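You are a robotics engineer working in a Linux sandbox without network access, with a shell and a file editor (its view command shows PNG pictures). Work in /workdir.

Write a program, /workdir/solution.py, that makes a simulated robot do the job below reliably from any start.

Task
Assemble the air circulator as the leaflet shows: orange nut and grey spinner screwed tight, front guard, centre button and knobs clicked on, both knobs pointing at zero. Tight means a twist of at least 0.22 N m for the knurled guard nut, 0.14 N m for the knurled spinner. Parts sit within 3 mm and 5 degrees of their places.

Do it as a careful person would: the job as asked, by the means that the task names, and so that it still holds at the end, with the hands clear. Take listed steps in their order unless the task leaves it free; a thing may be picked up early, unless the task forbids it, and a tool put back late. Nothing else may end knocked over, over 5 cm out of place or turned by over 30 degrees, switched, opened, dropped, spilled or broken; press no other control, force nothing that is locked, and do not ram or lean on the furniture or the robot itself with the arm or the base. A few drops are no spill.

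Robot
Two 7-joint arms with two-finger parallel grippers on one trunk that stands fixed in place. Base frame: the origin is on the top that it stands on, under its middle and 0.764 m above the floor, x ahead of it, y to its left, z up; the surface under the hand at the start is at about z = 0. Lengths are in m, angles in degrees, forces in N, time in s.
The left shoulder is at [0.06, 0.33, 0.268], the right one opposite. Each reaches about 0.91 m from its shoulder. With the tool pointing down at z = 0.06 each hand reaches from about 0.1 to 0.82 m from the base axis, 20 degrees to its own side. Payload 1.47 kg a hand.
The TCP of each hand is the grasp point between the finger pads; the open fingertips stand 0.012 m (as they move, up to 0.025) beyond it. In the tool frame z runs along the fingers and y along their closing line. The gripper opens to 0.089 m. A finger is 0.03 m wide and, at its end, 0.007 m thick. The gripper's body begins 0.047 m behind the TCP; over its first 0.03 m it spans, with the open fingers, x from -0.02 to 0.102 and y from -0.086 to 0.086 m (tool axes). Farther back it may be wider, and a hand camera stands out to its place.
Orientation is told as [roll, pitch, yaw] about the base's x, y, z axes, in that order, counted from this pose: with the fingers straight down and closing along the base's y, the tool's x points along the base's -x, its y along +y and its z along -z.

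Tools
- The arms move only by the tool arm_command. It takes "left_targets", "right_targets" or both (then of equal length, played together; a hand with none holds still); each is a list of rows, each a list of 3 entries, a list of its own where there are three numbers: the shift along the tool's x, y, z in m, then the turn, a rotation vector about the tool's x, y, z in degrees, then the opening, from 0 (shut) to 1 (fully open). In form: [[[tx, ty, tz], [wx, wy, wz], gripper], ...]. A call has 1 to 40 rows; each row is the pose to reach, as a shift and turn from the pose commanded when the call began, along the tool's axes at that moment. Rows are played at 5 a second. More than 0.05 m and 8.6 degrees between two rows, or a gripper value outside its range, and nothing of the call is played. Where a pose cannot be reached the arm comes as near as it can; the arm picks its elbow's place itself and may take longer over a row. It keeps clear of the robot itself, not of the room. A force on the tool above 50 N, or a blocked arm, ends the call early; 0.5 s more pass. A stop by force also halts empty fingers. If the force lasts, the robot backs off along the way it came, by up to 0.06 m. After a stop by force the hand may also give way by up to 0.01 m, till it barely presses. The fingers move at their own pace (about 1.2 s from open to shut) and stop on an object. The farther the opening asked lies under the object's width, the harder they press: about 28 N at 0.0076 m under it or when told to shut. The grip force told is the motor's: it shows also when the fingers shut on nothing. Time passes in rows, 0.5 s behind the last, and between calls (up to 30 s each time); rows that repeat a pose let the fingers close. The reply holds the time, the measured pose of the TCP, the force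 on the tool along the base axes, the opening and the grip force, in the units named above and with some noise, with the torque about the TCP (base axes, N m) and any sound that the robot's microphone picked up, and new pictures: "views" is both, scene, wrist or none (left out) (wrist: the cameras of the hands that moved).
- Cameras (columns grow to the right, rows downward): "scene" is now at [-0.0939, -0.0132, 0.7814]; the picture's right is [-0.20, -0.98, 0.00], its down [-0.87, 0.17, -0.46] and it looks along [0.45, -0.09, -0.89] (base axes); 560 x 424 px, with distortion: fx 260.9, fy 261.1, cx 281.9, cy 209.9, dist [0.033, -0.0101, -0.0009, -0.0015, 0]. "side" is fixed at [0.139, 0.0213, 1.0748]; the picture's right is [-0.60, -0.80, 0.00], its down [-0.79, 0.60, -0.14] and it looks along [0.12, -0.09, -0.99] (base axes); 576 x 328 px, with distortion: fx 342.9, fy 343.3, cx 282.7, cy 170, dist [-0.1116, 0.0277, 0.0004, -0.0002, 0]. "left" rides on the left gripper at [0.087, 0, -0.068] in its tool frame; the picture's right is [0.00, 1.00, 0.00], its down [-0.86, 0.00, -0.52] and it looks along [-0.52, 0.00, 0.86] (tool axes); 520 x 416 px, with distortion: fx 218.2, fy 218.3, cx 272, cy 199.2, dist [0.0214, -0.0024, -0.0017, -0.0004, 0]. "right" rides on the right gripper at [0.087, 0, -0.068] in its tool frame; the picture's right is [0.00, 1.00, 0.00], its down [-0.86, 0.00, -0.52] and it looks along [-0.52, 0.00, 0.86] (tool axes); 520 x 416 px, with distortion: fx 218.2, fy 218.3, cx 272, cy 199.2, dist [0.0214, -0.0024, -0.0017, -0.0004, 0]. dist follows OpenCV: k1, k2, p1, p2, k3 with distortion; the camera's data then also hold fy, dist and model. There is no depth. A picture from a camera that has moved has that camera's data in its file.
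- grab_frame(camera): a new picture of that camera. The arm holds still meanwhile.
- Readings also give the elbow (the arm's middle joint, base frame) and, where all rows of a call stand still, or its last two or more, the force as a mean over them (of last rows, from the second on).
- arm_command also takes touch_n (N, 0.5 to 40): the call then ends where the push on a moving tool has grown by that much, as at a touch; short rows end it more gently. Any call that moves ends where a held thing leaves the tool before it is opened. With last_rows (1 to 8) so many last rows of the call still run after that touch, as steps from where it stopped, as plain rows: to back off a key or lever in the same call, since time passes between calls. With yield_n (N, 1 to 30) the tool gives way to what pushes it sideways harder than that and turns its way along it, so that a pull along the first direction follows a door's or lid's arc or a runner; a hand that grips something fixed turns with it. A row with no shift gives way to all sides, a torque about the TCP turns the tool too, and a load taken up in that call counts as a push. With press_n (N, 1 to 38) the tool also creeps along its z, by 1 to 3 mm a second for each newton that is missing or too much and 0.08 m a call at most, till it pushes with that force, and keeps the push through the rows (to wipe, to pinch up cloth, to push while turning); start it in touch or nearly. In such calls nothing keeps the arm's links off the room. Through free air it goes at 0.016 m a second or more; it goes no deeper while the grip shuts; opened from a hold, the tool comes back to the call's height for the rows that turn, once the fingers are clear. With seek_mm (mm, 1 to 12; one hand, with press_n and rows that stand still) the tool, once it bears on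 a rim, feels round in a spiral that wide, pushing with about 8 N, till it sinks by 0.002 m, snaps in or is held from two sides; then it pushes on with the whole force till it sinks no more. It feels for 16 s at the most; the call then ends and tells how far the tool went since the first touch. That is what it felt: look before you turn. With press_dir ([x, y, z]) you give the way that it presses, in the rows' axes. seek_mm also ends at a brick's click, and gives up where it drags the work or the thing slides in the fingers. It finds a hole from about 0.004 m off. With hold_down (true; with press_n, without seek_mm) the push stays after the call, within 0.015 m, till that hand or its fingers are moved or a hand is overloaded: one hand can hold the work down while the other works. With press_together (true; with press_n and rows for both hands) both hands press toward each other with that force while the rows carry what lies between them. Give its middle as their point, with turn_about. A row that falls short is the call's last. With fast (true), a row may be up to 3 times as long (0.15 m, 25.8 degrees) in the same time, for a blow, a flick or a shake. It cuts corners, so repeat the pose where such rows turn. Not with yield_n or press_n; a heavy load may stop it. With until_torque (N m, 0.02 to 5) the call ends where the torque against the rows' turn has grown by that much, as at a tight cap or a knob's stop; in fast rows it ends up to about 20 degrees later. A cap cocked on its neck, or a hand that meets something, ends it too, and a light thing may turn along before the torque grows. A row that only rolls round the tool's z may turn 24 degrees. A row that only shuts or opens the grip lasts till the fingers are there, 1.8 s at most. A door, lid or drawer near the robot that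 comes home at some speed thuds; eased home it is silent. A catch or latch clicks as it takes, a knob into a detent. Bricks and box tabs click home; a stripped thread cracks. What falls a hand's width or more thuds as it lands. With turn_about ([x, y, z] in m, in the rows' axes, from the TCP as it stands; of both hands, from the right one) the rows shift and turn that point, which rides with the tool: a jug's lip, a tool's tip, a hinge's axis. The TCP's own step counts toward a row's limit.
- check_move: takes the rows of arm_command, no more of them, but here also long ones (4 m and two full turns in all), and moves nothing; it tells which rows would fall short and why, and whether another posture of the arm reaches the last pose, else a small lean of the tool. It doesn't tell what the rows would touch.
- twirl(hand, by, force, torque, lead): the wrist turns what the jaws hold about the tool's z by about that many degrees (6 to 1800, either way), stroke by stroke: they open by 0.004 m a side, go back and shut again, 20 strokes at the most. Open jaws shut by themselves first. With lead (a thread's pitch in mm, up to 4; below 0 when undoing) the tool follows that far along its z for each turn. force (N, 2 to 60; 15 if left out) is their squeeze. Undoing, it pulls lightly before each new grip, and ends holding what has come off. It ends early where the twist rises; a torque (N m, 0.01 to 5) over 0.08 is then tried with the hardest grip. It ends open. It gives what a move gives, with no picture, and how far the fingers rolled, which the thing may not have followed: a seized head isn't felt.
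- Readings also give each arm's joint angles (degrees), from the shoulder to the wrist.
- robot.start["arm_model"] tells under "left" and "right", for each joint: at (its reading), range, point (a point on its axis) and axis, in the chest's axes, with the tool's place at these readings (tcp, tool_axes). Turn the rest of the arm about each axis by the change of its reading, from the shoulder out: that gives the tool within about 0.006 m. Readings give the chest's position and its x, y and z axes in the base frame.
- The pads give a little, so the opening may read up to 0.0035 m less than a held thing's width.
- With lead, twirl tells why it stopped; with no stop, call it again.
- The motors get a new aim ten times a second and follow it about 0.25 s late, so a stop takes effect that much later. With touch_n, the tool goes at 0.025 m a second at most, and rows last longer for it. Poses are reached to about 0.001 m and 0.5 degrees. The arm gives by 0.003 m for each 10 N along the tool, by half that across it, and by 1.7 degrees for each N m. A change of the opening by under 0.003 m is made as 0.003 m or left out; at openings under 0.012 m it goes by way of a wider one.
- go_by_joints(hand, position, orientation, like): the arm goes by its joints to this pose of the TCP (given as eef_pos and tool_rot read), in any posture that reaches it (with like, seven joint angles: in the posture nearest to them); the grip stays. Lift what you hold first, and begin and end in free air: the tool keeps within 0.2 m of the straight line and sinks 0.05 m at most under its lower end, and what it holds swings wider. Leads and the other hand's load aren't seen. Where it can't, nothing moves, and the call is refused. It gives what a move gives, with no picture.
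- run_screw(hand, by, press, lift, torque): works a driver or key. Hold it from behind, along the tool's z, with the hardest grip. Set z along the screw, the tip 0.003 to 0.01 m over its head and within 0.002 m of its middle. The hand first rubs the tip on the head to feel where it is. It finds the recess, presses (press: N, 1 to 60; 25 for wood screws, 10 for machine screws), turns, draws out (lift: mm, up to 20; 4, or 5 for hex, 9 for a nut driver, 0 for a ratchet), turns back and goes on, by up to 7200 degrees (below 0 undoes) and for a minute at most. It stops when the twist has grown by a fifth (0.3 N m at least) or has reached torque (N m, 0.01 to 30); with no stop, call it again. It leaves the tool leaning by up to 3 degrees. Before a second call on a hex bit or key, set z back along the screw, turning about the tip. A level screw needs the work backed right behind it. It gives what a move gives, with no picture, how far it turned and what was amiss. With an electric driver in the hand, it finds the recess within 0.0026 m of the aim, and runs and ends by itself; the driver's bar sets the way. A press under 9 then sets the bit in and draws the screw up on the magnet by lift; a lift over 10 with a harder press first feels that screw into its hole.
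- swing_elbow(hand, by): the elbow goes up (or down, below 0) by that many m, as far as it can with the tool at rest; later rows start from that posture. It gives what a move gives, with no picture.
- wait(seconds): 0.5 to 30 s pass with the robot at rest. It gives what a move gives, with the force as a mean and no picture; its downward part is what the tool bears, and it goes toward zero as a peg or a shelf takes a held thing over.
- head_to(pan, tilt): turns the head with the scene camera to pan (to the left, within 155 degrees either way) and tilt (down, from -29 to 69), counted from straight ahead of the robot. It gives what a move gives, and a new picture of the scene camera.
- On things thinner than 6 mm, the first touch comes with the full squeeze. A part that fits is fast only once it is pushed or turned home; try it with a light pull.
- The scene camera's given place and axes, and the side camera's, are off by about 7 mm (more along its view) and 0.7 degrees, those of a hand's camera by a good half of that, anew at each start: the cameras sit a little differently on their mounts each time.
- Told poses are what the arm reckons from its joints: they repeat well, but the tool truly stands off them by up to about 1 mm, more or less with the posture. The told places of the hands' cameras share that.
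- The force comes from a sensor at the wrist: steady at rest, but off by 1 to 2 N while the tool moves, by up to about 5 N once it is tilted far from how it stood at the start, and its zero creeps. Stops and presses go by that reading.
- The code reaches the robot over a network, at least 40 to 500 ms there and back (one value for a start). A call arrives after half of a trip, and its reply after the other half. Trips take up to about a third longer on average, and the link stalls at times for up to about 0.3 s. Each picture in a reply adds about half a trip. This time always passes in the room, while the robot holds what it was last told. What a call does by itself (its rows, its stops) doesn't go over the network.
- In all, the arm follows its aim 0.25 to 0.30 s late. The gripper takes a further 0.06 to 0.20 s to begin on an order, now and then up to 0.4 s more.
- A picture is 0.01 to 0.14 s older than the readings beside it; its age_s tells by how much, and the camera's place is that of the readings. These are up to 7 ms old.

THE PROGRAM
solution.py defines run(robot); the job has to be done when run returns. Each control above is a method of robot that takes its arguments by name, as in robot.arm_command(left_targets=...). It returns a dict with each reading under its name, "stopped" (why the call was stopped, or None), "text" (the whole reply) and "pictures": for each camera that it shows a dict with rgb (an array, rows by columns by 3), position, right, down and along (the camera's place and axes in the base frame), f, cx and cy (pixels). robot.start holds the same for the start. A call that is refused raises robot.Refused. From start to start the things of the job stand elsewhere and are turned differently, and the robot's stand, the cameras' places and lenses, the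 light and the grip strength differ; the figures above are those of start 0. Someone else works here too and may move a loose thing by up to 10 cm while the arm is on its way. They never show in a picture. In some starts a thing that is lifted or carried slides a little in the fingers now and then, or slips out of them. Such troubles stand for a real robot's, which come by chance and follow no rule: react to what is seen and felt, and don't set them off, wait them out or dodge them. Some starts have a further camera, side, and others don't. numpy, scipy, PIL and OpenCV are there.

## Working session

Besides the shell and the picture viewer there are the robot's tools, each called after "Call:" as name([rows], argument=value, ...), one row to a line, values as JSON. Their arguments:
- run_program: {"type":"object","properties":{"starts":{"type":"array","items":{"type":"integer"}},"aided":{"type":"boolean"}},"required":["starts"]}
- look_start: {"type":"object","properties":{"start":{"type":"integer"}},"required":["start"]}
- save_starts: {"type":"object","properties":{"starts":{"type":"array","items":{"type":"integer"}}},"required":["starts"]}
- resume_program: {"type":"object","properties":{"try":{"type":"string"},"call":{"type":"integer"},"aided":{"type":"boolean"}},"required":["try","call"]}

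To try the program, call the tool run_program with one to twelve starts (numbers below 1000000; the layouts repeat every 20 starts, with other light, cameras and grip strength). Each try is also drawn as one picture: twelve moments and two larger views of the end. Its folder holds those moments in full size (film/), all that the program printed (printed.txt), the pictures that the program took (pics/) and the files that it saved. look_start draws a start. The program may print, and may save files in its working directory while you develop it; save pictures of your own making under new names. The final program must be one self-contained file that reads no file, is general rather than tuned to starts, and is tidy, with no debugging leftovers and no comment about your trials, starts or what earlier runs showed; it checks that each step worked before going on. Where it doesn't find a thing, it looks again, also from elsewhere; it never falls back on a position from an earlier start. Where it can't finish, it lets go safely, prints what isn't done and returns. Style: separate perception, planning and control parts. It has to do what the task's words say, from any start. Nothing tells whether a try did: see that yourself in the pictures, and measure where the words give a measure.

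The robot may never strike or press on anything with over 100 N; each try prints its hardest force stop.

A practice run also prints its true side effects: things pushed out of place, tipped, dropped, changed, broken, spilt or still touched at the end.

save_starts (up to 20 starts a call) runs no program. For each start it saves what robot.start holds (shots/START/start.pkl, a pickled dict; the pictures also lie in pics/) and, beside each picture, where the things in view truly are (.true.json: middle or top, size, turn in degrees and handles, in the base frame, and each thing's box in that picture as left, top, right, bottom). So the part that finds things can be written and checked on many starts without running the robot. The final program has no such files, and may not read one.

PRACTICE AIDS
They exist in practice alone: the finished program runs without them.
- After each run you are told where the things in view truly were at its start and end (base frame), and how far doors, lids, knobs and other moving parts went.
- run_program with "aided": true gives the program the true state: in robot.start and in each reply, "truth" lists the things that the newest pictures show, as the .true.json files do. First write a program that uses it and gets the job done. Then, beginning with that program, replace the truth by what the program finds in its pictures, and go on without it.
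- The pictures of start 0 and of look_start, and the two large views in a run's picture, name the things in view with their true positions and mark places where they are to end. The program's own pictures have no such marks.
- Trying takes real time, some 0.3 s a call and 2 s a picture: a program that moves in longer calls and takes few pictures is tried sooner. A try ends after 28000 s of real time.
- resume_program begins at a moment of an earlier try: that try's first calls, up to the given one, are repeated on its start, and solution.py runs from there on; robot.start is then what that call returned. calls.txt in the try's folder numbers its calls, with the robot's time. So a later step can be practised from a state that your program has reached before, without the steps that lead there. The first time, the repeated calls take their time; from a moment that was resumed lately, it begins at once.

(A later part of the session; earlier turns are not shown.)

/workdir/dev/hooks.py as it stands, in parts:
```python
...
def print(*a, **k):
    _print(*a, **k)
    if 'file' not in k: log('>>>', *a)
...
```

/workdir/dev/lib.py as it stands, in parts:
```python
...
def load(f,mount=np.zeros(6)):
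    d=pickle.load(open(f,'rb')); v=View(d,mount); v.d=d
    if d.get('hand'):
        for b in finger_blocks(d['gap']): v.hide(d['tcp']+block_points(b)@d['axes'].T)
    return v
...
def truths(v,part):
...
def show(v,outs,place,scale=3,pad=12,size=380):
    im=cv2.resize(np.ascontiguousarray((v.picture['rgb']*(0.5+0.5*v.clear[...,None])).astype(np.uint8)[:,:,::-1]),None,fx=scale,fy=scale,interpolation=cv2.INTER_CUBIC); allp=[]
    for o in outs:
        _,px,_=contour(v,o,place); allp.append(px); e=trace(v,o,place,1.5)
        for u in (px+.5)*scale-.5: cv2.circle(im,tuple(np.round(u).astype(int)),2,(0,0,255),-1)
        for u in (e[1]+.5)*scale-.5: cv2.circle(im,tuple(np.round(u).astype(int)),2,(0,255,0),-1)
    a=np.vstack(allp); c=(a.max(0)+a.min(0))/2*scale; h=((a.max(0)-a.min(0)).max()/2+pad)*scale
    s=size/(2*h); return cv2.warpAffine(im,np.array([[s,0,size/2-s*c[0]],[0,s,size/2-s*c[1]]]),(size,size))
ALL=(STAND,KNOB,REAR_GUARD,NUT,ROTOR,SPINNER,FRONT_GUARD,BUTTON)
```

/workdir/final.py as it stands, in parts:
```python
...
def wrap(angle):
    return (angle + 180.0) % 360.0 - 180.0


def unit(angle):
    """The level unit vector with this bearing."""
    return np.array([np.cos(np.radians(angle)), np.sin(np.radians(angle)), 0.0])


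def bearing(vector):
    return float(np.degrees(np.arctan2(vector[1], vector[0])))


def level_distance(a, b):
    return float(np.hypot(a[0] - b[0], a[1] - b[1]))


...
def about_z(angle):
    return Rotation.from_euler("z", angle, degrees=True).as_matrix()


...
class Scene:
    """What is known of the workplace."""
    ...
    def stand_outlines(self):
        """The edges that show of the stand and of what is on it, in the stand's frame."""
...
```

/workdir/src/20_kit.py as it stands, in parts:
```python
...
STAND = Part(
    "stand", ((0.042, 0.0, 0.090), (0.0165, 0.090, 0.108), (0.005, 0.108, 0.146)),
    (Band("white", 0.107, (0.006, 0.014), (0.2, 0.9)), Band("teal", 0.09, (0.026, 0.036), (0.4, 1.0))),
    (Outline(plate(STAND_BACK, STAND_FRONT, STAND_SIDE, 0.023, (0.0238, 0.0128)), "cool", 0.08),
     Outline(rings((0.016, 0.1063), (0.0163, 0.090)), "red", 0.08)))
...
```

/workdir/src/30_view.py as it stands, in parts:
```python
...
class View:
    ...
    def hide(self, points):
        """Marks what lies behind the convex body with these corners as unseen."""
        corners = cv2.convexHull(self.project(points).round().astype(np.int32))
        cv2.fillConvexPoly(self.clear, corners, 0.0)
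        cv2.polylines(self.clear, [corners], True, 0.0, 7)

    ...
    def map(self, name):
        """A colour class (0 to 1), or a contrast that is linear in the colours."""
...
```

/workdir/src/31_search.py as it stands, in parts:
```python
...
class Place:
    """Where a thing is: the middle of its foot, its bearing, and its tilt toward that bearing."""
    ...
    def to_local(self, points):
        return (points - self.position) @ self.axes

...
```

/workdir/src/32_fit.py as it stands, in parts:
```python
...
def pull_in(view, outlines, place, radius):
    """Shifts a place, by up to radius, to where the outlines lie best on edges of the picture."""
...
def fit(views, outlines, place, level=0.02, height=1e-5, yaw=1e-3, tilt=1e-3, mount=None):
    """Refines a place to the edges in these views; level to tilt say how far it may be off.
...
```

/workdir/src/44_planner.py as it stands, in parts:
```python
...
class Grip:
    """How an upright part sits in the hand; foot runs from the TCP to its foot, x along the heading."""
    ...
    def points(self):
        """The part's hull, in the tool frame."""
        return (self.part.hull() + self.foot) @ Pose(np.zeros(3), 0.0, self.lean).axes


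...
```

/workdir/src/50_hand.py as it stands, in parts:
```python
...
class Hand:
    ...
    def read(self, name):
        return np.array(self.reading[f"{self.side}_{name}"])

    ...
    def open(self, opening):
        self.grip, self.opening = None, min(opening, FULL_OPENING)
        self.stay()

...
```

```bash
cd /workdir && for s in 41 46 30; do grep -E 'spinner:mount.(put_on|screw)|spinner:(put_on|screw)' runs/030_start$s/log.txt | grep -vE 'screw arm_co1 .*g0.05' | awk '/wait/{m=m" "$(NF-3); next} {if(m!="")print "     ",m; m=""; print}' | cut -c1-190 | sed 's/spinner:mount.//; s/spinner://; s/q3 [-0-9]*//; s/stopped in row.*//'; echo; done | cut -c1-170
```

```text
 675.6 l put_on arm_co1  [0.3459 0.0505 0.1934] h-40.1 l0.2 F[-0.2 -0.2  0.4] Mz0.01 g0.0296 
 677.5 l put_on.feel arm_co8  [0.3475 0.0493 0.1847] h-39.6 l0.2 F[-0.5  0.2  0.3] Mz0.01 g0.0296  
 679.7 l put_on.press arm_co8 7.0 [0.3469 0.0495 0.1838] h-39.6 l-0.0 F[-1.6  1.1  6.3] Mz0.01 g0.0296 
 682.0 l put_on.press arm_co8 7.0 [0.3465 0.0498 0.1834] h-39.6 l-0.0 F[-1.4  1.   6.5] Mz0.01 g0.0296 
 684.2 l put_on.ease.press arm_co8 1.0 [0.3455 0.0509 0.1807] h-39.6 l0.1 F[ 0.4 -0.9  0.3] Mz0.01 g0.0296 
 685.0 l put_on arm_co1  [0.3454 0.0511 0.1897] h-39.6 l0.2 F[-0.3  0.2  0.3] Mz0.01 g0.0296 
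 685.8 l put_on arm_co1  [0.3482 0.0496 0.1856] h-40.1 l0.2 F[-0.2 -0.2  0.3] Mz0.03 g0.0296 
 687.0 l put_on.feel arm_co4  [0.348  0.0499 0.184 ] h-40.1 l-0.1 F[-0.6  0.   0.5] Mz0.01 g0.0296  
 689.2 l put_on.press arm_co8 7.0 [0.3472 0.0504 0.183 ] h-40.2 l-0.0 F[-1.5  0.5  6.8] Mz0.02 g0.0296 
 691.4 l put_on.press arm_co8 7.0 [0.3456 0.051  0.1797] h-40.2 l0.2 F[-1.6  0.8  3.2] Mz-0.01 g0.0296 
 693.6 l screw.ease.press arm_co8 1.0 [0.3457 0.0512 0.1797] h-40.1 l0.2 F[-0.3 -0.5  0.6] Mz0.04 g0.0296 
 725.5 l screw twirl  [0.3476 0.0499 0.1783] h-39.9 l0.1 F[-0.4  0.1  0.6] Mz0.01 g0.044  fingers rolled: 360.0 strokes: 4
 726.3 l screw arm_co1  [0.3453 0.0511 0.1782] h-39.9 l0.1 F[-0.3  0.5  0.8] Mz0.0 g0.044 
 727.2 l screw arm_co1  [0.3467 0.0515 0.178 ] h-39.9 l0.1 F[-0.5  0.4  0.8] Mz0.0 g0.044 
 728.0 l screw arm_co1  [0.3451 0.0516 0.1768] h-39.9 l-0.3 F[-0.5  0.2  0.9] Mz0.0 g0.044 
 759.2 l screw twirl  [0.3469 0.0498 0.1757] h-39.5 l-0.2 F[-0.4  0.2  0.6] Mz0.0 g0.044  fingers rolled: 360.0 strokes: 4
 760.0 l screw arm_co1  [0.346  0.051  0.1767] h-39.4 l-0.1 F[-0.4  0.2  0.3] Mz0.01 g0.044 
 790.2 l screw twirl  [0.3477 0.0494 0.1758] h-39.6 l0.0 F[-0.4  0.   0.4] Mz0.0 g0.044  fingers rolled: 360.0 strokes: 4
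 791.0 l screw arm_co1  [0.3454 0.0514 0.1758] h-39.6 l-0.4 F[-0.3 -0.2  0.5] Mz0.01 g0.044 
 820.8 l screw twirl  [0.347  0.0487 0.1747] h-140.0 l-0.4 F[-0.4  0.2  0.6] Mz0.01 g0.044  fingers rolled: 290.0 strokes: 4 stopped: the twist at the wrist rose to the t
 821.6 l screw arm_co1  [0.3455 0.0512 0.1744] h-140.0 l-0.1 F[-0.6  0.2  0.7] Mz0.01 g0.044 
 822.4 l screw arm_co1  [0.3455 0.051  0.1757] h-140.0 l-0.1 F[-0.3  0.5  0.8] Mz0.0 g0.044 
 823.2 l screw arm_co1  [0.3469 0.0513 0.1754] h-140.0 l0.2 F[-0.2  0.1  0.9] Mz0.01 g0.044 
 827.0 l screw arm_co16  [0.3464 0.0516 0.1748] h-13.9 l0.2 F[-0.2  0.1  0.6] Mz0.01 g0.044 
       Mz0.01 Mz0.01 Mz0.01
 831.7 l screw arm_co1  [0.346  0.0498 0.1754] h-14.2 l0.2 F[-0.9 -3.1  0.9] Mz0.02 g0.0296 
 833.9 l screw.press arm_co8 6.0 [0.346  0.0494 0.1751] h-14.2 l0.1 F[-0.5  0.6  7.4] Mz-0.06 g0.0296 
 834.9 l screw arm_co2  [0.346  0.0494 0.1751] h-16.4 l0.1 F[-0.9  0.5  7.5] Mz0.11 g0.0296 
       Mz-0.06 Mz-0.06 Mz-0.06
 839.4 l screw arm_co2  [0.3461 0.0494 0.175 ] h-18.7 l-0.1 F[-1.2  0.6  7.5] Mz0.12 g0.0296 
       Mz0.09 Mz0.09 Mz0.09
 843.8 l screw arm_co2  [0.3461 0.0495 0.175 ] h-21.2 l-0.0 F[-1.1  0.   7.3] Mz0.17 g0.0296 
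       Mz0.02 Mz-0.08 Mz-0.07
 848.1 l screw arm_co2  [0.3461 0.0496 0.1749] h-23.9 l-0.1 F[-0.7  1.   7.3] Mz0.11 g0.0287 
       Mz0.13 Mz0.13 Mz0.11
 852.5 l screw arm_co2  [0.3459 0.0498 0.1748] h-26.2 l-0.1 F[-0.2  2.2  5.7] Mz0.14 g0.0287 
       Mz0.09 Mz0.07 Mz0.04
 856.7 l screw arm_co2  [0.346  0.0498 0.1747] h-28.8 l-0.0 F[-0.3  2.3  5.7] Mz0.14 g0.0287 
       Mz0.1 Mz0.03 Mz0.01
 861.1 l screw arm_co2  [0.3461 0.0497 0.1747] h-31.3 l0.3 F[-0.6  2.3  5.6] Mz0.18 g0.0287 
       Mz0.07 Mz0.02 Mz-0.01
 865.4 l screw arm_co2  [0.3462 0.0498 0.1745] h-33.8 l0.1 F[-0.3  1.8  5.7] Mz0.21 g0.0287 
       Mz0.18 Mz0.15 Mz0.07
 869.7 l screw arm_co2  [0.3463 0.0498 0.1744] h-36.2 l-0.0 F[-1.   1.9  5.7] Mz0.23 g0.0287 
       Mz0.19 Mz0.06 Mz0.0
 874.0 l screw arm_co2  [0.3463 0.0498 0.1744] h-38.5 l-0.1 F[1.4 1.4 5.1] Mz0.22 g0.0287 
       Mz0.05 Mz0.03 Mz0.03
 878.3 l screw arm_co2  [0.3463 0.0499 0.1743] h-41.2 l-0.0 F[-0.8  2.2  5.5] Mz0.24 g0.0287 
       Mz0.21 Mz0.15 Mz0.14
 882.7 l screw arm_co2  [0.3463 0.0498 0.1741] h-43.5 l0.1 F[1.9 1.6 4.9] Mz0.28 g0.0287 
       Mz0.22 Mz0.09 Mz0.07
 887.1 l screw arm_co2  [0.3465 0.0498 0.1739] h-45.7 l0.2 F[0.3 1.6 5.3] Mz0.37 g0.0292 
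       Mz0.29 Mz0.15 Mz0.11
 891.4 l screw arm_co2  [0.3461 0.05   0.1738] h-48.2 l0.1 F[1.5 2.  4.9] Mz0.36 g0.0287 
       Mz0.36 Mz0.36 Mz0.31
 896.9 l screw.ease.press arm_co8 1.0 [0.3461 0.05   0.1738] h-48.2 l0.1 F[0.3 0.3 0.8] Mz0.03 g0.0287 
 898.1 l screw.let_go arm_co1  [0.3461 0.05   0.1738] h-48.2 l0.1 F[-0.2  0.2  0.5] Mz-0.01 g0.0461 
 899.3 l screw.let_go arm_co3  [0.3467 0.0504 0.2138] h-48.3 l0.3 F[-0.1  0.3  0.3] Mz-0.01 g0.0461 

 711.0 r put_on arm_co1  [ 0.3579 -0.0732  0.1955] h40.0 l0.4 F[ 0.4 -0.6  0.3] Mz0.02 g0.0295 
 713.3 r put_on.feel arm_co9  [ 0.3584 -0.0724  0.1844] h40.1 l-0.0 F[-0.3  0.5  0.4] Mz0.02 g0.0295  
 715.7 r put_on.press arm_co8 7.0 [ 0.3587 -0.071   0.1833] h40.1 l-0.3 F[-0.9  0.3  6.2] Mz0.02 g0.0295 
 718.0 r put_on.press arm_co8 7.0 [ 0.3583 -0.0714  0.1798] h40.1 l-0.2 F[-0.4 -0.4  7.5] Mz0.04 g0.0295 
 720.4 r screw.ease.press arm_co8 1.0 [ 0.3583 -0.0715  0.1799] h40.1 l-0.0 F[ 0.9 -0.3  0.6] Mz0.02 g0.0295 
 750.7 r screw twirl  [ 0.3576 -0.0719  0.1783] h39.6 l-0.3 F[ 0.2 -0.6  0.1] Mz0.01 g0.0444  fingers rolled: 360.0 strokes: 4
 751.6 r screw arm_co1  [ 0.3576 -0.0719  0.1783] h39.6 l-0.3 F[ 0.2 -0.3  0. ] Mz0.01 g0.0444 
 752.6 r screw arm_co1  [ 0.3588 -0.0709  0.1784] h39.6 l0.1 F[ 0.1 -0.2  0.1] Mz0.01 g0.0444 
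 753.6 r screw arm_co1  [ 0.3577 -0.0721  0.1783] h39.6 l0.1 F[ 0.3 -0.5  0.1] Mz0.02 g0.0444 
 784.5 r screw twirl  [ 0.3577 -0.0719  0.1763] h39.4 l0.1 F[-0.1 -0.4  0.1] Mz0.01 g0.0444  fingers rolled: 360.0 strokes: 4
 785.5 r screw arm_co1  [ 0.3591 -0.0719  0.1776] h39.4 l0.1 F[ 0.1 -0.2  0. ] Mz0.01 g0.0444 
 786.4 r screw arm_co1  [ 0.358  -0.0716  0.1778] h39.4 l0.1 F[ 0.2 -0.3  0.1] Mz0.01 g0.0444 
 787.4 r screw arm_co1  [ 0.3579 -0.0707  0.1764] h39.4 l0.0 F[ 0.  -0.4  0.3] Mz0.01 g0.0444 
 817.7 r screw twirl  [ 0.3576 -0.0721  0.1755] h39.3 l-0.2 F[ 0.2 -0.2  0.3] Mz0.01 g0.0444  fingers rolled: 360.0 strokes: 4
 818.6 r screw arm_co1  [ 0.3587 -0.0707  0.1767] h39.3 l-0.2 F[-0.1 -0.4  0. ] Mz0.01 g0.0444 
 819.6 r screw arm_co1  [ 0.3579 -0.0718  0.1761] h39.3 l-0.1 F[ 0.1 -0.4  0.2] Mz0.02 g0.0444 
 820.5 r screw arm_co1  [ 0.358  -0.0717  0.1762] h39.3 l-0.1 F[ 0.1 -0.3  0.2] Mz0.01 g0.0444 
 850.7 r screw twirl  [ 0.3577 -0.0718  0.1754] h-61.3 l0.3 F[ 0.1 -0.2 -0.1] Mz0.01 g0.044  fingers rolled: 290.0 strokes: 4 stopped: the twist at the wrist rose to the 
 851.6 r screw arm_co1  [ 0.3577 -0.0718  0.1753] h-61.3 l0.3 F[ 0.  -0.4  0.1] Mz0.01 g0.044 
 852.6 r screw arm_co1  [ 0.3588 -0.0715  0.1754] h-61.3 l-0.1 F[ 0.1 -0.4 -0.1] Mz0.01 g0.044 
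 853.6 r screw arm_co1  [ 0.3587 -0.0715  0.1753] h-61.3 l-0.1 F[ 0.2 -0.3 -0.1] Mz0.01 g0.044 
 857.7 r screw arm_co17  [ 0.3583 -0.0713  0.1759] h70.9 l0.1 F[ 0.3 -0.5  0.1] Mz0.01 g0.044 
       Mz0.01 Mz0.01 Mz0.01
 863.0 r screw arm_co1  [ 0.3577 -0.0709  0.1759] h70.8 l0.1 F[-1.9  0.1  0.5] Mz0.01 g0.03 
 865.4 r screw.press arm_co8 6.0 [ 0.3577 -0.071   0.1759] h71.1 l-0.1 F[0.3 0.6 5.7] Mz-0.04 g0.03 
 866.5 r screw arm_co2  [ 0.3576 -0.0711  0.1759] h68.6 l-0.2 F[-0.1  0.6  5.8] Mz0.0 g0.03 
       Mz-0.01 Mz-0.01 Mz-0.01
 871.4 r screw arm_co2  [ 0.3577 -0.0711  0.1759] h66.4 l0.0 F[-0.1 -1.8  6.5] Mz0.14 g0.03 
       Mz0.13 Mz0.13 Mz0.13
 876.2 r screw arm_co2  [ 0.3577 -0.0711  0.1759] h63.9 l-0.0 F[ 0.  -1.6  6.5] Mz0.17 g0.03 
       Mz0.17 Mz0.16 Mz0.15
 881.1 r screw arm_co2  [ 0.3577 -0.071   0.1758] h61.4 l-0.0 F[-0.4 -1.9  6.7] Mz0.21 g0.03 
       Mz0.2 Mz0.19 Mz0.18
 885.9 r screw arm_co2  [ 0.3578 -0.071   0.1758] h58.8 l-0.1 F[-0.1 -2.   6.3] Mz0.23 g0.03 
       Mz0.22 Mz0.22 Mz0.2
 892.0 r screw.ease.press arm_co8 1.0 [ 0.3577 -0.0711  0.1758] h58.8 l-0.2 F[ 0.3 -0.7  2.9] Mz0.02 g0.03 
 893.6 r screw.let_go arm_co1  [ 0.3577 -0.0711  0.1757] h58.8 l-0.1 F[ 0.2 -0.3  0.2] Mz0.01 g0.0461 
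 894.9 r screw.let_go arm_co3  [ 0.3575 -0.0711  0.2157] h58.8 l-0.1 F[ 0.3 -0.3  0. ] Mz0.0 g0.0461 

 738.1 r put_on arm_co1  [ 0.3517 -0.1702  0.1947] h29.9 l-0.5 F[ 0.4 -0.1  0.5] Mz0.01 g0.03 
 740.5 r put_on.feel arm_co8  [ 0.3521 -0.17    0.1796] h30.1 l-0.2 F[0.6 0.5 1.2] Mz0.01 g0.03  
 742.9 r put_on.press arm_co8 7.0 [ 0.3521 -0.17    0.1796] h30.3 l-0.2 F[-1.1  0.7  8. ] Mz0.04 g0.03 
 745.2 r screw.ease.press arm_co8 1.0 [ 0.3521 -0.1698  0.1796] h30.3 l-0.1 F[1.  0.1 1. ] Mz0.01 g0.03 
 767.5 r screw twirl  [ 0.3513 -0.1703  0.1781] h-149.6 l-0.0 F[0.2 0.  0.6] Mz0.01 g0.0449  fingers rolled: 360.0 strokes: 3
 768.4 r screw arm_co1  [ 0.3524 -0.1704  0.178 ] h-149.7 l0.3 F[ 0.1 -0.1  0.1] Mz0.01 g0.0449 
 769.4 r screw arm_co1  [ 0.3523 -0.1693  0.1785] h-149.6 l-0.4 F[ 0.1 -0.1  0.4] Mz0.0 g0.0449 
 770.3 r screw arm_co1  [ 0.3521 -0.1693  0.1784] h-149.6 l-0.0 F[ 0.1 -0.1  0.2] Mz0.01 g0.0449 
 802.2 r screw twirl  [ 0.3513 -0.1706  0.177 ] h-149.6 l-0.3 F[0.1 0.2 0.1] Mz0.01 g0.0449  fingers rolled: 360.0 strokes: 3
 803.2 r screw arm_co1  [ 0.3521 -0.1694  0.1771] h-149.6 l0.1 F[ 0.4 -0.2  0.5] Mz0.01 g0.0449 
 835.8 r screw twirl  [ 0.3511 -0.1704  0.1769] h-149.5 l-0.0 F[0.5 0.  0.2] Mz0.01 g0.0449  fingers rolled: 360.0 strokes: 3
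 836.7 r screw arm_co1  [ 0.3522 -0.1706  0.1758] h-149.5 l-0.1 F[0.5 0.3 0.1] Mz0.01 g0.0449 
 837.6 r screw arm_co1  [ 0.352  -0.1694  0.1757] h-149.5 l-0.0 F[0.2 0.1 0.3] Mz0.01 g0.0449 
 838.6 r screw arm_co1  [ 0.3519 -0.1692  0.1756] h-149.5 l0.1 F[0.4 0.  0.2] Mz0.01 g0.0449 
 878.7 r screw twirl  [ 0.3512 -0.1693  0.1758] h-66.3 l-0.2 F[0.3 0.  0.5] Mz0.01 g0.0449  fingers rolled: 330.0 strokes: 4 stopped: the twist at the wrist rose to the t
 879.6 r screw arm_co1  [ 0.3521 -0.1692  0.1757] h-66.3 l-0.2 F[ 0.3 -0.1  0.4] Mz0.01 g0.0449 
 880.6 r screw arm_co1  [ 0.352  -0.1703  0.1747] h-66.3 l0.2 F[0.1 0.1 0.1] Mz0.01 g0.0449 
 881.5 r screw arm_co1  [ 0.3522 -0.1702  0.1749] h-66.3 l-0.0 F[0.1 0.  0.2] Mz0.01 g0.0449 
 885.5 r screw arm_co16  [ 0.3523 -0.1702  0.1752] h58.9 l-0.0 F[ 0.3 -0.5  0.3] Mz0.01 g0.0449 
       Mz0.01 Mz0.01 Mz0.01
 890.7 r screw arm_co1  [ 0.3518 -0.1693  0.1753] h58.8 l-0.0 F[-2.4  0.3  1.3] Mz0.01 g0.0293 
 893.0 r screw.press arm_co8 6.0 [ 0.3518 -0.1693  0.1753] h58.9 l-0.1 F[-1.4 -2.   8.4] Mz0.08 g0.0293 
 894.2 r screw arm_co2  [ 0.3518 -0.1694  0.1753] h56.7 l-0.2 F[-1.6 -2.   8.6] Mz0.13 g0.0293 
       Mz0.13 Mz0.13 Mz0.12
 899.0 r screw arm_co2  [ 0.3518 -0.1694  0.1753] h54.0 l-0.2 F[-1.9 -1.9  8.4] Mz0.12 g0.0293 
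       Mz0.05 Mz0.05 Mz0.05
 903.8 r screw arm_co2  [ 0.3519 -0.1693  0.1753] h51.9 l-0.1 F[-1.7 -2.   8.6] Mz0.18 g0.0293 
       Mz0.18 Mz0.17 Mz0.17
 908.6 r screw arm_co2  [ 0.352  -0.1693  0.1753] h49.2 l-0.1 F[-1.6 -2.4  8.8] Mz0.21 g0.0293 
       Mz0.2 Mz0.2 Mz0.19
 913.4 r screw arm_co2  [ 0.352  -0.1694  0.1752] h46.8 l-0.3 F[0.4 0.3 7.1] Mz0.22 g0.0293 
       Mz0.21 Mz0.21 Mz0.2
 919.3 r screw.ease.press arm_co8 1.0 [ 0.352  -0.1694  0.1752] h46.7 l-0.3 F[ 0.5 -0.1  1.1] Mz0.01 g0.0293 
 920.7 r screw.let_go arm_co1  [ 0.352  -0.1694  0.1752] h46.7 l-0.3 F[ 0.4 -0.2  0.4] Mz0.01 g0.0452 
 922.0 r screw.let_go arm_co3  [ 0.3521 -0.1696  0.2156] h46.7 l-0.3 F[ 0.2 -0.1  0.1] Mz0.01 g0.0452 
```

```bash
cd /workdir && export OMP_NUM_THREADS=1 && cat > dev/t_held.py <<'E'
exec(open('dev/lib.py').read())
ims=[]
for part in map(eval,sys.argv[2:]):
  n=0
  for f in sorted(glob.glob(f'runs/{sys.argv[1]}/*_{part.name.split()[0]}_mount.pkl'))+sorted(glob.glob(f'runs/{sys.argv[1]}/*_{part.name.split()[0]}_take.pkl'))[::2]:
    d=pickle.load(open(f,'rb')); v=load(f,d['mount']); n+=1
    if n>6: break
    name,lean,foot,turn=d['grip']; h=bearing(d['axes'][:,0]); g=Place(d['tcp']+about_z(h)@foot,h)
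    p=fit([v],part.outlines,g,level=0.003,height=0.003)
    print(f[5:],'q%.2f'%p.quality,g.to_local(p.position)*1e3)
    ims.append(show(v,part.outlines,g,size=260))
tile(ims,6,'v/a.png')
E
python dev/t_held.py '030*' KNOB REAR_GUARD NUT ROTOR SPINNER FRONT_GUARD BUTTON
```

```text
030_start30/020_knob_mount.pkl q0.11 [-0.17 -0.01  0.15]
030_start30/027_knob_mount.pkl q0.00 [0. 0. 0.]
030_start41/024_knob_mount.pkl q0.00 [0. 0. 0.]
030_start41/031_knob_mount.pkl q0.84 [ 1.6  -0.7   1.07]
030_start46/020_knob_mount.pkl q0.14 [-0.26  0.04  0.4 ]
030_start46/031_knob_mount.pkl q0.00 [0. 0. 0.]
030_start30/063_rear_mount.pkl q0.88 [-0.53  0.42 -3.14]
030_start41/038_rear_mount.pkl q0.92 [-3.1  -0.51 -2.92]
030_start46/038_rear_mount.pkl q0.82 [-2.07  0.4  -2.56]
030_start30/061_rear_take.pkl q0.95 [-0.28 -0.2  -2.12]
030_start41/036_rear_take.pkl q0.96 [-1.65  0.29  0.31]
030_start46/036_rear_take.pkl q0.83 [-1.21 -0.97 -0.4 ]
030_start30/070_guard_mount.pkl q0.51 [-0.52 -0.59 -0.84]
030_start41/045_guard_mount.pkl q0.47 [ 0.48  0.06 -0.02]
030_start46/045_guard_mount.pkl q0.45 [-2.19 -0.87 -0.46]
030_start30/052_guard_take.pkl q0.72 [-1.49  0.64 -1.42]
030_start30/068_guard_take.pkl q0.65 [-1.32 -0.77 -1.25]
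030_start41/043_guard_take.pkl q0.62 [-0.17 -0.6  -0.15]
030_start30/077_rotor_mount.pkl q0.64 [ 2.8  -0.1   3.15]
030_start41/052_rotor_mount.pkl q0.30 [1.94 0.75 2.05]
030_start46/052_rotor_mount.pkl q0.44 [ 1.22 -0.96  1.57]
030_start30/075_rotor_take.pkl q0.73 [ 0.19 -0.95  0.14]
030_start41/050_rotor_take.pkl q0.36 [3.08 0.65 2.72]
030_start46/050_rotor_take.pkl q0.79 [ 1.4  -0.48  2.01]
030_start30/084_spinner_mount.pkl q0.62 [-0.26 -0.63 -0.17]
030_start41/059_spinner_mount.pkl q0.68 [2.05 0.32 1.55]
030_start46/059_spinner_mount.pkl q0.55 [ 2.71 -0.98  5.  ]
030_start30/056_spinner_take.pkl q0.97 [ 0.02 -0.11  0.14]
030_start30/082_spinner_take.pkl q0.79 [0.11 0.18 0.06]
030_start41/057_spinner_take.pkl q0.84 [ 1.09 -0.53  1.74]
030_start30/091_front_mount.pkl q0.66 [-0.23 -0.46 -0.31]
030_start41/066_front_mount.pkl q0.79 [-0.49 -0.79  0.  ]
030_start46/066_front_mount.pkl q0.67 [-0.54 -1.25 -0.42]
030_start30/089_front_take.pkl q0.70 [-0.56  0.18 -0.48]
030_start41/064_front_take.pkl q0.80 [-0.04 -0.87  0.08]
030_start46/064_front_take.pkl q0.84 [-0.05 -1.66  0.12]
030_start30/098_centre_mount.pkl q0.14 [-0.54  0.28  1.13]
030_start41/073_centre_mount.pkl q0.42 [ 0.36 -0.12  1.19]
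030_start46/073_centre_mount.pkl q0.33 [-0.85 -1.03  0.72]
030_start30/096_centre_take.pkl q0.70 [ 3.58 -0.01  3.1 ]
030_start41/071_centre_take.pkl q0.89 [ 0.31 -1.27  1.18]
030_start46/071_centre_take.pkl q0.83 [ 3.39 -1.49  3.62]
```

View /workdir/v/a.png

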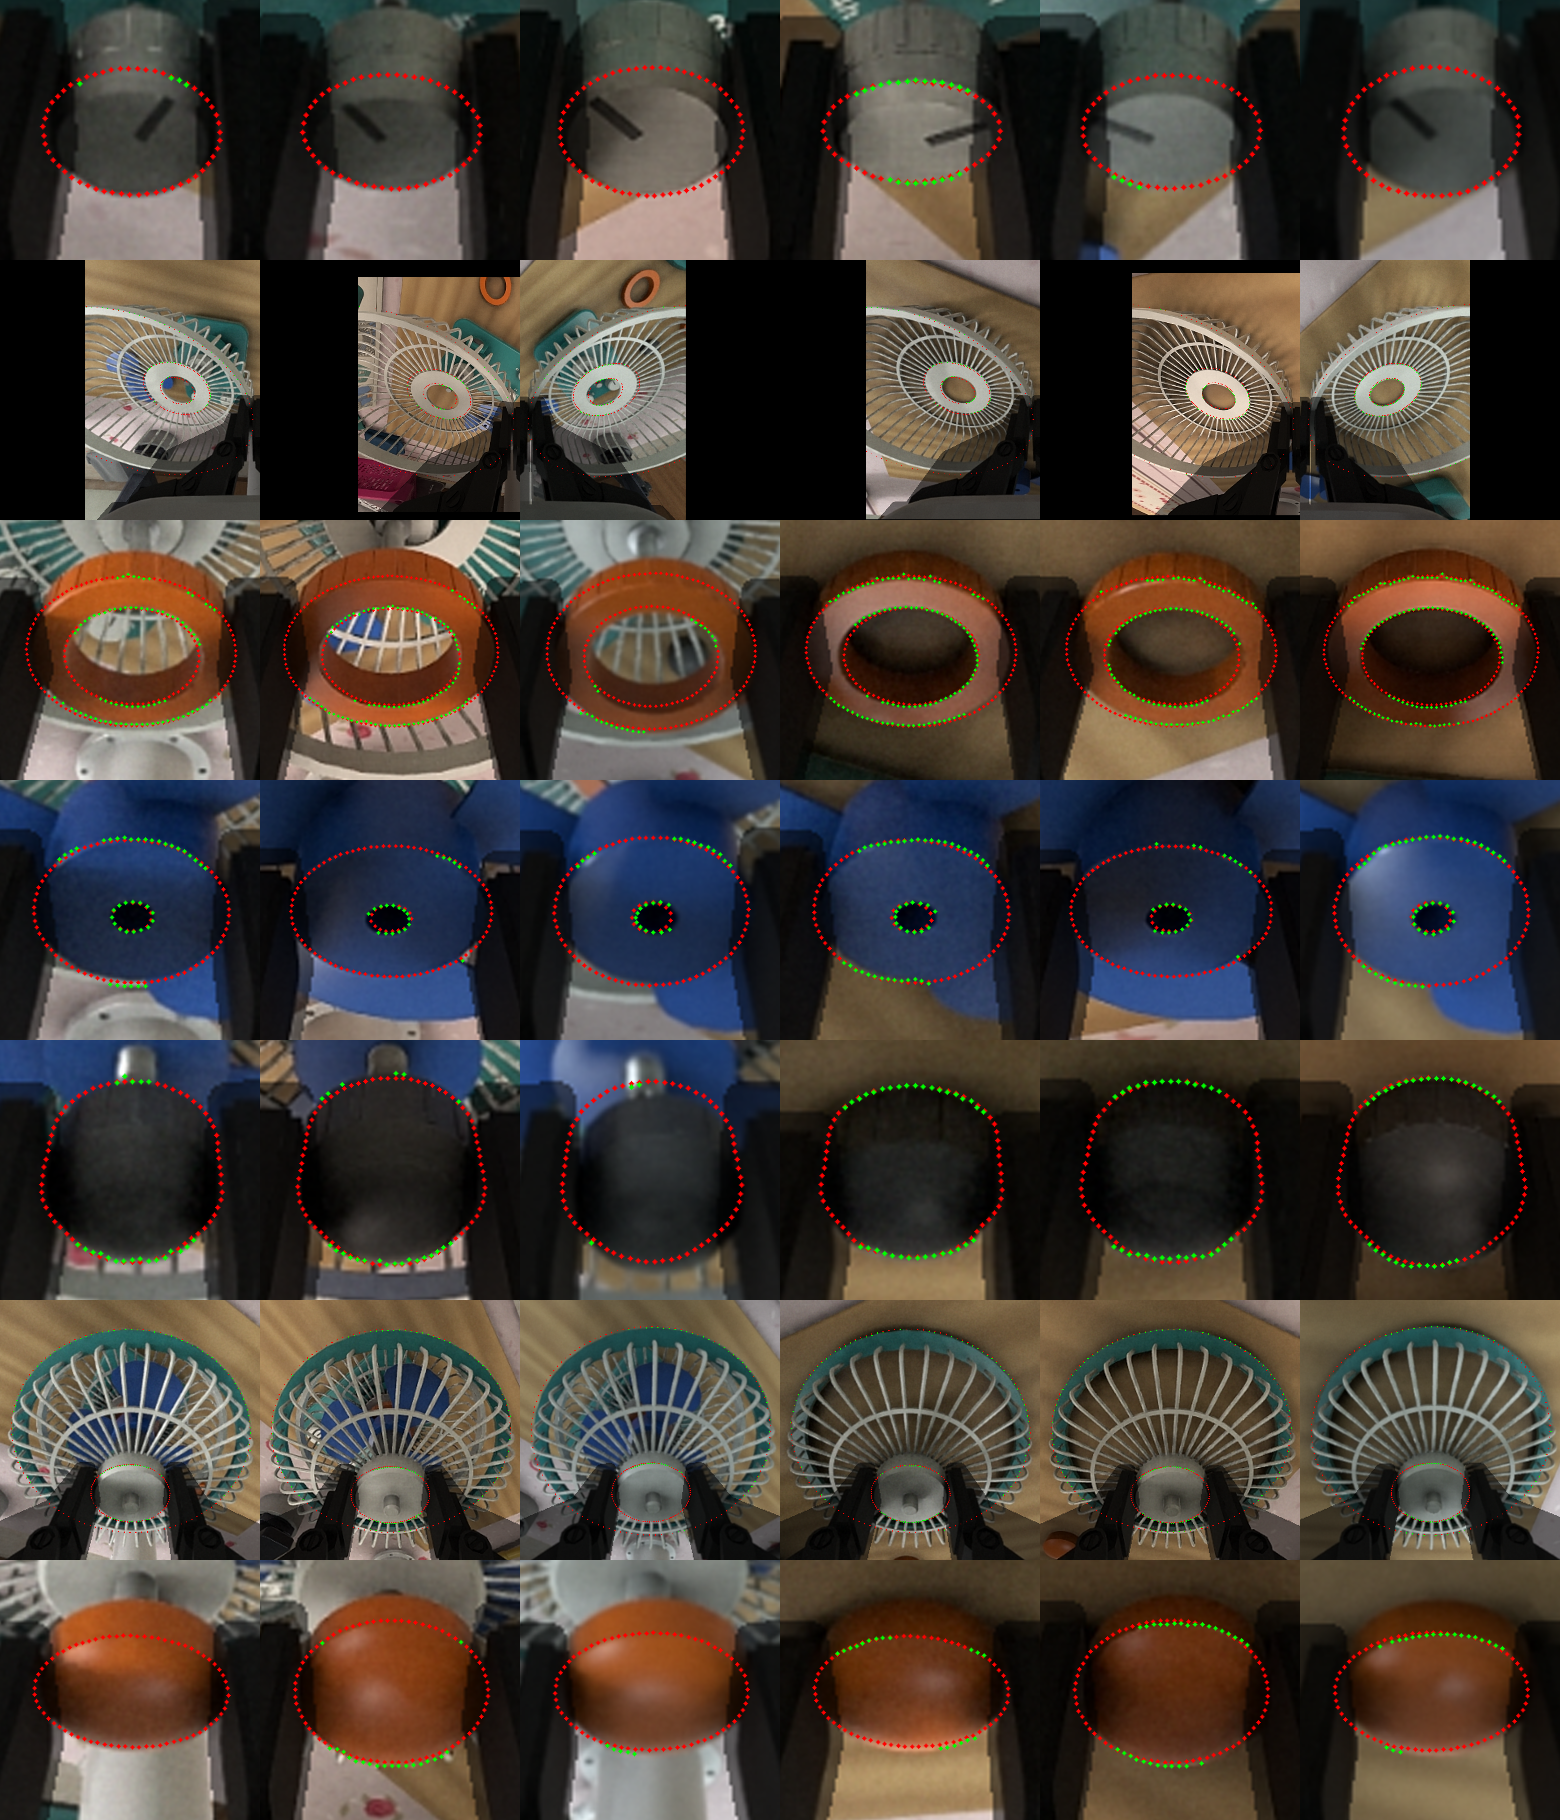

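```bash
cd /workdir && for s in 46 30; do grep -E 'held est' runs/030_start$s/log.txt | cut -c13-120; echo; done
```

```text
018_knob_take.pkl held est-true [ 0.1063 -1.0087 -0.    ] tilt 0 yaw -0.0
019_knob_take.pkl held est-true [ 0.0063 -0.5087 -0.3   ] tilt 0 yaw -0.0
020_knob_mount.pkl held est-true [-0.2748 -0.8974 -0.6   ] tilt 0 yaw -0.1
024_knob_take.pkl held est-true [ 0.6742 -0.7931 -0.    ] tilt 0 yaw -0.0
025_knob_take.pkl held est-true [ 0.9763 -0.6906 -0.5   ] tilt 0 yaw -0.2
029_knob_take.pkl held est-true [0.5287 0.1184 0.    ] tilt 0 yaw -0.5
030_knob_take.pkl held est-true [ 0.6287 -0.2816 -0.1   ] tilt 0 yaw -0.5
031_knob_mount.pkl held est-true [ 0.477   0.3373 -0.3   ] tilt 0 yaw -0.4
036_rear_take.pkl held est-true [1.3713 0.7785 0.0013] tilt 0 yaw 0.2
037_rear_take.pkl held est-true [0.3713 0.1785 0.4013] tilt 0 yaw 0.2
038_rear_mount.pkl held est-true [ 0.6871 -1.0618  1.7013] tilt 1 yaw 0.3
043_guard_take.pkl held est-true [ 0.6585 -0.5253  0.    ] tilt 0 yaw -178.8
044_guard_take.pkl held est-true [ 0.1585 -1.0253  0.5   ] tilt 0 yaw -178.8
045_guard_mount.pkl held est-true [1.3547 0.6107 0.    ] tilt 0 yaw -179.4
050_rotor_take.pkl held est-true [-1.0336 -1.4846  0.    ] tilt 0 yaw -0.8
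051_rotor_take.pkl held est-true [-1.3334 -1.2847  0.2   ] tilt 0 yaw -0.9
052_rotor_mount.pkl held est-true [-0.6765 -0.431   0.7   ] tilt 0 yaw -0.9
057_spinner_take.pkl held est-true [ 0.525 -1.258 -0.   ] tilt 0 yaw -0.8
058_spinner_take.pkl held est-true [ 0.0253 -1.358   0.4   ] tilt 0 yaw -0.9
059_spinner_mount.pkl held est-true [ 1.3895  0.6073 -0.4   ] tilt 0 yaw -0.8
064_front_take.pkl held est-true [-0.3248  0.1007  0.0006] tilt 0 yaw -0.8
065_front_take.pkl held est-true [-0.7248  0.      0.3006] tilt 0 yaw -0.9
066_front_mount.pkl held est-true [-0.4126 -0.5588  0.6006] tilt 0 yaw -0.9
071_centre_take.pkl held est-true [-0.4622 -0.3464  0.    ] tilt 0 yaw -0.8
072_centre_take.pkl held est-true [-1.3622 -0.4464  0.1   ] tilt 0 yaw -0.8
073_centre_mount.pkl held est-true [-0.0834 -1.3573  0.3   ] tilt 0 yaw -0.6

018_knob_take.pkl held est-true [ 0.8932  0.1661 -0.    ] tilt 0 yaw -0.5
019_knob_take.pkl held est-true [-0.5068  0.3661 -0.1   ] tilt 0 yaw -0.5
020_knob_mount.pkl held est-true [ 0.7944  0.164  -0.2   ] tilt 0 yaw -0.2
025_knob_take.pkl held est-true [ 0.8052 -0.3983 -0.    ] tilt 0 yaw -1.0
026_knob_take.pkl held est-true [ 0.9052  0.0017 -0.    ] tilt 0 yaw -1.0
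027_knob_mount.pkl held est-true [ 1.0256  0.0388 -0.5   ] tilt 0 yaw -0.5
052_guard_take.pkl held est-true [0.2229 0.0352 0.    ] tilt 0 yaw -0.2
053_guard_take.pkl held est-true [-0.4771 -0.0648  0.2   ] tilt 0 yaw -0.2
056_spinner_take.pkl held est-true [0.1861 0.4993 0.    ] tilt 0 yaw -0.2
057_spinner_take.pkl held est-true [ 0.0861  0.3978 -0.7   ] tilt 1 yaw 0.0
061_rear_take.pkl held est-true [-0.1778 -0.0288  0.0012] tilt 0 yaw 0.8
062_rear_take.pkl held est-true [-0.2778  0.4712 -0.0988] tilt 0 yaw 0.8
063_rear_mount.pkl held est-true [-0.9718  0.4463  1.7012] tilt 0 yaw 0.8
068_guard_take.pkl held est-true [0.9078 0.894  0.    ] tilt 0 yaw -0.1
069_guard_take.pkl held est-true [0.5078 0.994  0.    ] tilt 0 yaw -0.1
070_guard_mount.pkl held est-true [ 0.8945  0.507  -0.5   ] tilt 0 yaw 0.0
075_rotor_take.pkl held est-true [-0.8416  0.4081 -0.    ] tilt 0 yaw -0.2
076_rotor_take.pkl held est-true [-0.7416  0.2081  0.9   ] tilt 0 yaw -0.2
077_rotor_mount.pkl held est-true [-0.8437 -0.0396 -0.1   ] tilt 0 yaw -0.1
082_spinner_take.pkl held est-true [ 0.255  -0.1731  0.    ] tilt 0 yaw 0.8
083_spinner_take.pkl held est-true [0.9552 0.1275 0.5   ] tilt 1 yaw 0.7
084_spinner_mount.pkl held est-true [ 0.6813  0.5167 -0.1   ] tilt 0 yaw -0.1
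089_front_take.pkl held est-true [ 0.5964 -0.0863  0.0004] tilt 0 yaw -0.2
090_front_take.pkl held est-true [ 0.8968 -0.7852  1.0004] tilt 0 yaw -0.3
091_front_mount.pkl held est-true [ 0.5449 -0.0192  0.6004] tilt 0 yaw 0.2
096_centre_take.pkl held est-true [1.0375 0.3378 0.    ] tilt 0 yaw -0.2
097_centre_take.pkl held est-true [0.1375 0.1378 0.1   ] tilt 0 yaw -0.2
098_centre_mount.pkl held est-true [ 0.7998  0.1126 -0.2   ] tilt 0 yaw -0.5
```

```bash
cd /workdir && export OMP_NUM_THREADS=1 && cat >> dev/lib.py <<'E'
def scene_from(d):
    sc=Scene(); sc.stand=Place(*d['scene']['stand'])
    for it,(n,p,m) in zip(sc.items,d['scene']['items']): it.mounted=m; it.place=None if p is None else Place(*p)
    return sc
def grip_from(d):
    name,lean,foot,turn=d['grip']; return Grip([p for p in ALL if p.name==name][0],lean,foot,turn)
E
cat > dev/t_st.py <<'E'
exec(open('dev/lib.py').read())
ims=[]
for f in sorted(glob.glob(f'runs/{sys.argv[1]}/*_{sys.argv[2]}.pkl')):
    d=pickle.load(open(f,'rb')); v=load(f,d['mount']); sc=scene_from(d); T=truths(v,STAND)[0]
    if d['grip']: v.hide(d['tcp']+grip_from(d).points()@d['axes'].T)
    outs=sc.stand_outlines()
    if sc.items[2].mounted: outs=outs[3:]
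    q=[]; g=Place(T.position+[0.001,-0.001,0],T.yaw)
    p=fit([v],outs,pull_in(v,outs,g,0.004),yaw=1e-3 if sc.items[2].mounted else 3.0)
    for r in (0.01,0.03,0.07):
        q.append(max(fit([v],outs,pull_in(v,outs,replace(g,position=g.position+r*unit(a)),0.004)).quality for a in range(0,360,60)))
    w=pull_in(v,outs,replace(g,position=g.position+0.05*unit(70)),0.11); w=fit([v],outs,pull_in(v,outs,w,0.008))
    print(f[9:].ljust(42),'q%.2f'%p.quality,((p.position-T.position)*1e3).round(1),'%.1f'%wrap(p.yaw-T.yaw),'wrong',np.array(q),'wide %.1f'%(1e3*level_distance(w.position,p.position)))
    ims.append(show(v,outs,p,size=300))
tile(ims[:15],5,'v/a.png')
E
python dev/t_st.py '030_start4*' mount; cp v/a.png v/b.png; python dev/t_st.py '030_start4*' inspect_stand
```

```text
start41/024_knob_mount.pkl                 q0.52 [-1.   1.4  0. ] -0.0 wrong [0.52 0.28 0.16] wide 0.0
start41/031_knob_mount.pkl                 q0.70 [-0.1 -5.3  0. ] -2.2 wrong [0.24 0.12 0.06] wide 4.2
start41/038_rear_mount.pkl                 q0.76 [ 0.2  1.5 -0. ] -0.2 wrong [0.7  0.35 0.37] wide 0.3
start41/045_guard_mount.pkl                q0.09 [ 2.9 -3.8 -0. ] 0.0 wrong [0.26 0.16 0.18] wide 24.5
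start41/052_rotor_mount.pkl                q1.00 [-0.3  0.   0. ] -0.0 wrong [1.   0.17 0.16] wide 72.8
start41/059_spinner_mount.pkl              q0.87 [-0.1  0.3  0. ] -0.0 wrong [0.87 0.08 0.13] wide 0.0
start41/066_front_mount.pkl                q0.00 [-3. -5.  0.] 0.0 wrong [0. 0. 0.] wide 130.5
start41/073_centre_mount.pkl               q0.86 [-0.2 -2.6  0. ] -0.0 wrong [0.86 0.16 0.15] wide 0.0
start46/020_knob_mount.pkl                 q0.72 [-0.6 -1.2  0. ] -1.1 wrong [0.53 0.28 0.18] wide 63.6
start46/031_knob_mount.pkl                 q0.33 [-1.2  2.5  0. ] 0.9 wrong [0.33 0.32 0.21] wide 55.4
start46/038_rear_mount.pkl                 q0.80 [-1.9  1.3  0. ] -0.5 wrong [0.86 0.02 0.01] wide 0.2
start46/045_guard_mount.pkl                q0.85 [ 1.9 -1.4 -0. ] 0.0 wrong [0.85 0.12 0.2 ] wide 0.0
start46/052_rotor_mount.pkl                q0.98 [ 1.1 -2.6 -0. ] 0.0 wrong [0.98 0.98 0.15] wide 0.0
start46/059_spinner_mount.pkl              q0.70 [ 1.1 -1.8 -0. ] 0.0 wrong [0.15 0.08 0.1 ] wide 63.7
start46/066_front_mount.pkl                q0.00 [-3. -5.  0.] 0.0 wrong [0. 0. 0.] wide 181.4
start46/073_centre_mount.pkl               q0.72 [ 1.6 -2.6  0. ] -0.0 wrong [0.74 0.12 0.12] wide 0.0
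start41/019_knob_inspect_stand.pkl         q0.87 [-0.5  0.6 -0. ] -0.5 wrong [0.77 0.49 0.28] wide 0.5
start41/025_knob_inspect_stand.pkl         q0.77 [-1.   0.3 -0. ] -0.9 wrong [0.74 0.29 0.15] wide 1.0
start41/026_knob_inspect_stand.pkl         q0.74 [ 0.1 -1.6 -0. ] -0.6 wrong [0.42 0.07 0.11] wide 0.2
start41/032_knob_inspect_stand.pkl         q0.69 [-0.4 -1.1 -0. ] -0.3 wrong [0.41 0.11 0.08] wide 0.2
start41/033_rear_inspect_stand.pkl         q0.83 [ 0.6  1.1 -0. ] -0.4 wrong [0.8  0.16 0.13] wide 0.5
start41/039_rear_inspect_stand.pkl         q0.86 [-0.6  2.3  0. ] -0.0 wrong [0.86 0.21 0.16] wide 0.0
start41/040_guard_inspect_stand.pkl        q0.94 [-0.7  2.7  0. ] -0.0 wrong [0.94 0.14 0.16] wide 0.0
start41/046_guard_inspect_stand.pkl        q0.69 [-0.4  0.2 -0. ] -0.0 wrong [0.7  0.12 0.19] wide 0.0
start41/047_rotor_inspect_stand.pkl        q0.75 [0.1 0.3 0. ] 0.0 wrong [0.75 0.16 0.16] wide 0.0
start41/053_rotor_inspect_stand.pkl        q0.67 [-0.2  0.2  0. ] 0.0 wrong [0.63 0.2  0.16] wide 26.9
start41/054_spinner_inspect_stand.pkl      q0.73 [-0.1  0.3  0. ] 0.0 wrong [0.73 0.18 0.14] wide 31.7
start41/060_spinner_inspect_stand.pkl      q0.55 [-0.1  0.5  0. ] 0.0 wrong [0.56 0.16 0.15] wide 49.7
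start41/061_front_inspect_stand.pkl        q0.69 [ 0.2 -1.7 -0. ] 0.0 wrong [0.68 0.13 0.15] wide 24.2
start41/067_front_inspect_stand.pkl        q0.94 [ 0.1 -2.6  0. ] 0.0 wrong [0.94 0.17 0.12] wide 0.0
start41/068_centre_inspect_stand.pkl       q0.93 [ 0.  -2.5  0. ] -0.0 wrong [0.94 0.16 0.17] wide 0.0
start41/074_centre_inspect_stand.pkl       q0.82 [-0.  -2.7  0. ] -0.0 wrong [0.81 0.15 0.11] wide 0.0
start46/015_knob_inspect_stand.pkl         q0.74 [ 0.3 -0.6 -0. ] -0.5 wrong [0.68 0.24 0.14] wide 0.5
start46/021_knob_inspect_stand.pkl         q0.70 [ 1.   0.3 -0. ] 0.1 wrong [0.7  0.2  0.14] wide 0.0
start46/026_knob_inspect_stand.pkl         q0.74 [ 0.3 -1.6 -0. ] -0.4 wrong [0.77 0.23 0.18] wide 1.0
start46/032_knob_inspect_stand.pkl         q0.77 [ 1.5 -2.8 -0. ] -0.7 wrong [0.7  0.18 0.13] wide 0.4
start46/033_rear_inspect_stand.pkl         q0.76 [ 3.6 -0.6 -0. ] -0.4 wrong [0.73 0.23 0.21] wide 0.2
start46/039_rear_inspect_stand.pkl         q0.74 [ 2.8  0.4 -0. ] -0.0 wrong [0.74 0.21 0.19] wide 0.0
start46/040_guard_inspect_stand.pkl        q0.88 [ 2.4 -1.4 -0. ] -0.0 wrong [0.88 0.16 0.22] wide 0.0
start46/046_guard_inspect_stand.pkl        q0.65 [ 1.3 -2.5 -0. ] 0.0 wrong [0.65 0.13 0.13] wide 0.0
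start46/047_rotor_inspect_stand.pkl        q0.69 [ 1.3 -2.4  0. ] -0.0 wrong [0.7  0.16 0.13] wide 0.0
start46/053_rotor_inspect_stand.pkl        q0.61 [ 1.  -1.8 -0. ] 0.0 wrong [0.62 0.14 0.12] wide 0.0
start46/054_spinner_inspect_stand.pkl      q0.71 [ 1.2 -1.3  0. ] 0.0 wrong [0.71 0.1  0.17] wide 0.0
start46/060_spinner_inspect_stand.pkl      q0.48 [ 1.6 -2.5 -0. ] 0.0 wrong [0.11 0.1  0.09] wide 46.5
start46/061_front_inspect_stand.pkl        q0.57 [ 1.5 -2.3 -0. ] 0.0 wrong [0.58 0.14 0.12] wide 0.0
start46/067_front_inspect_stand.pkl        q0.89 [ 1.3 -2.5  0. ] -0.0 wrong [0.89 0.12 0.1 ] wide 0.0
start46/068_centre_inspect_stand.pkl       q0.82 [ 1.9 -2.5 -0. ] -0.0 wrong [0.85 0.12 0.12] wide 0.0
start46/074_centre_inspect_stand.pkl       q0.81 [ 1.6 -2.5  0. ] 0.0 wrong [0.81 0.15 0.1 ] wide 0.0
```

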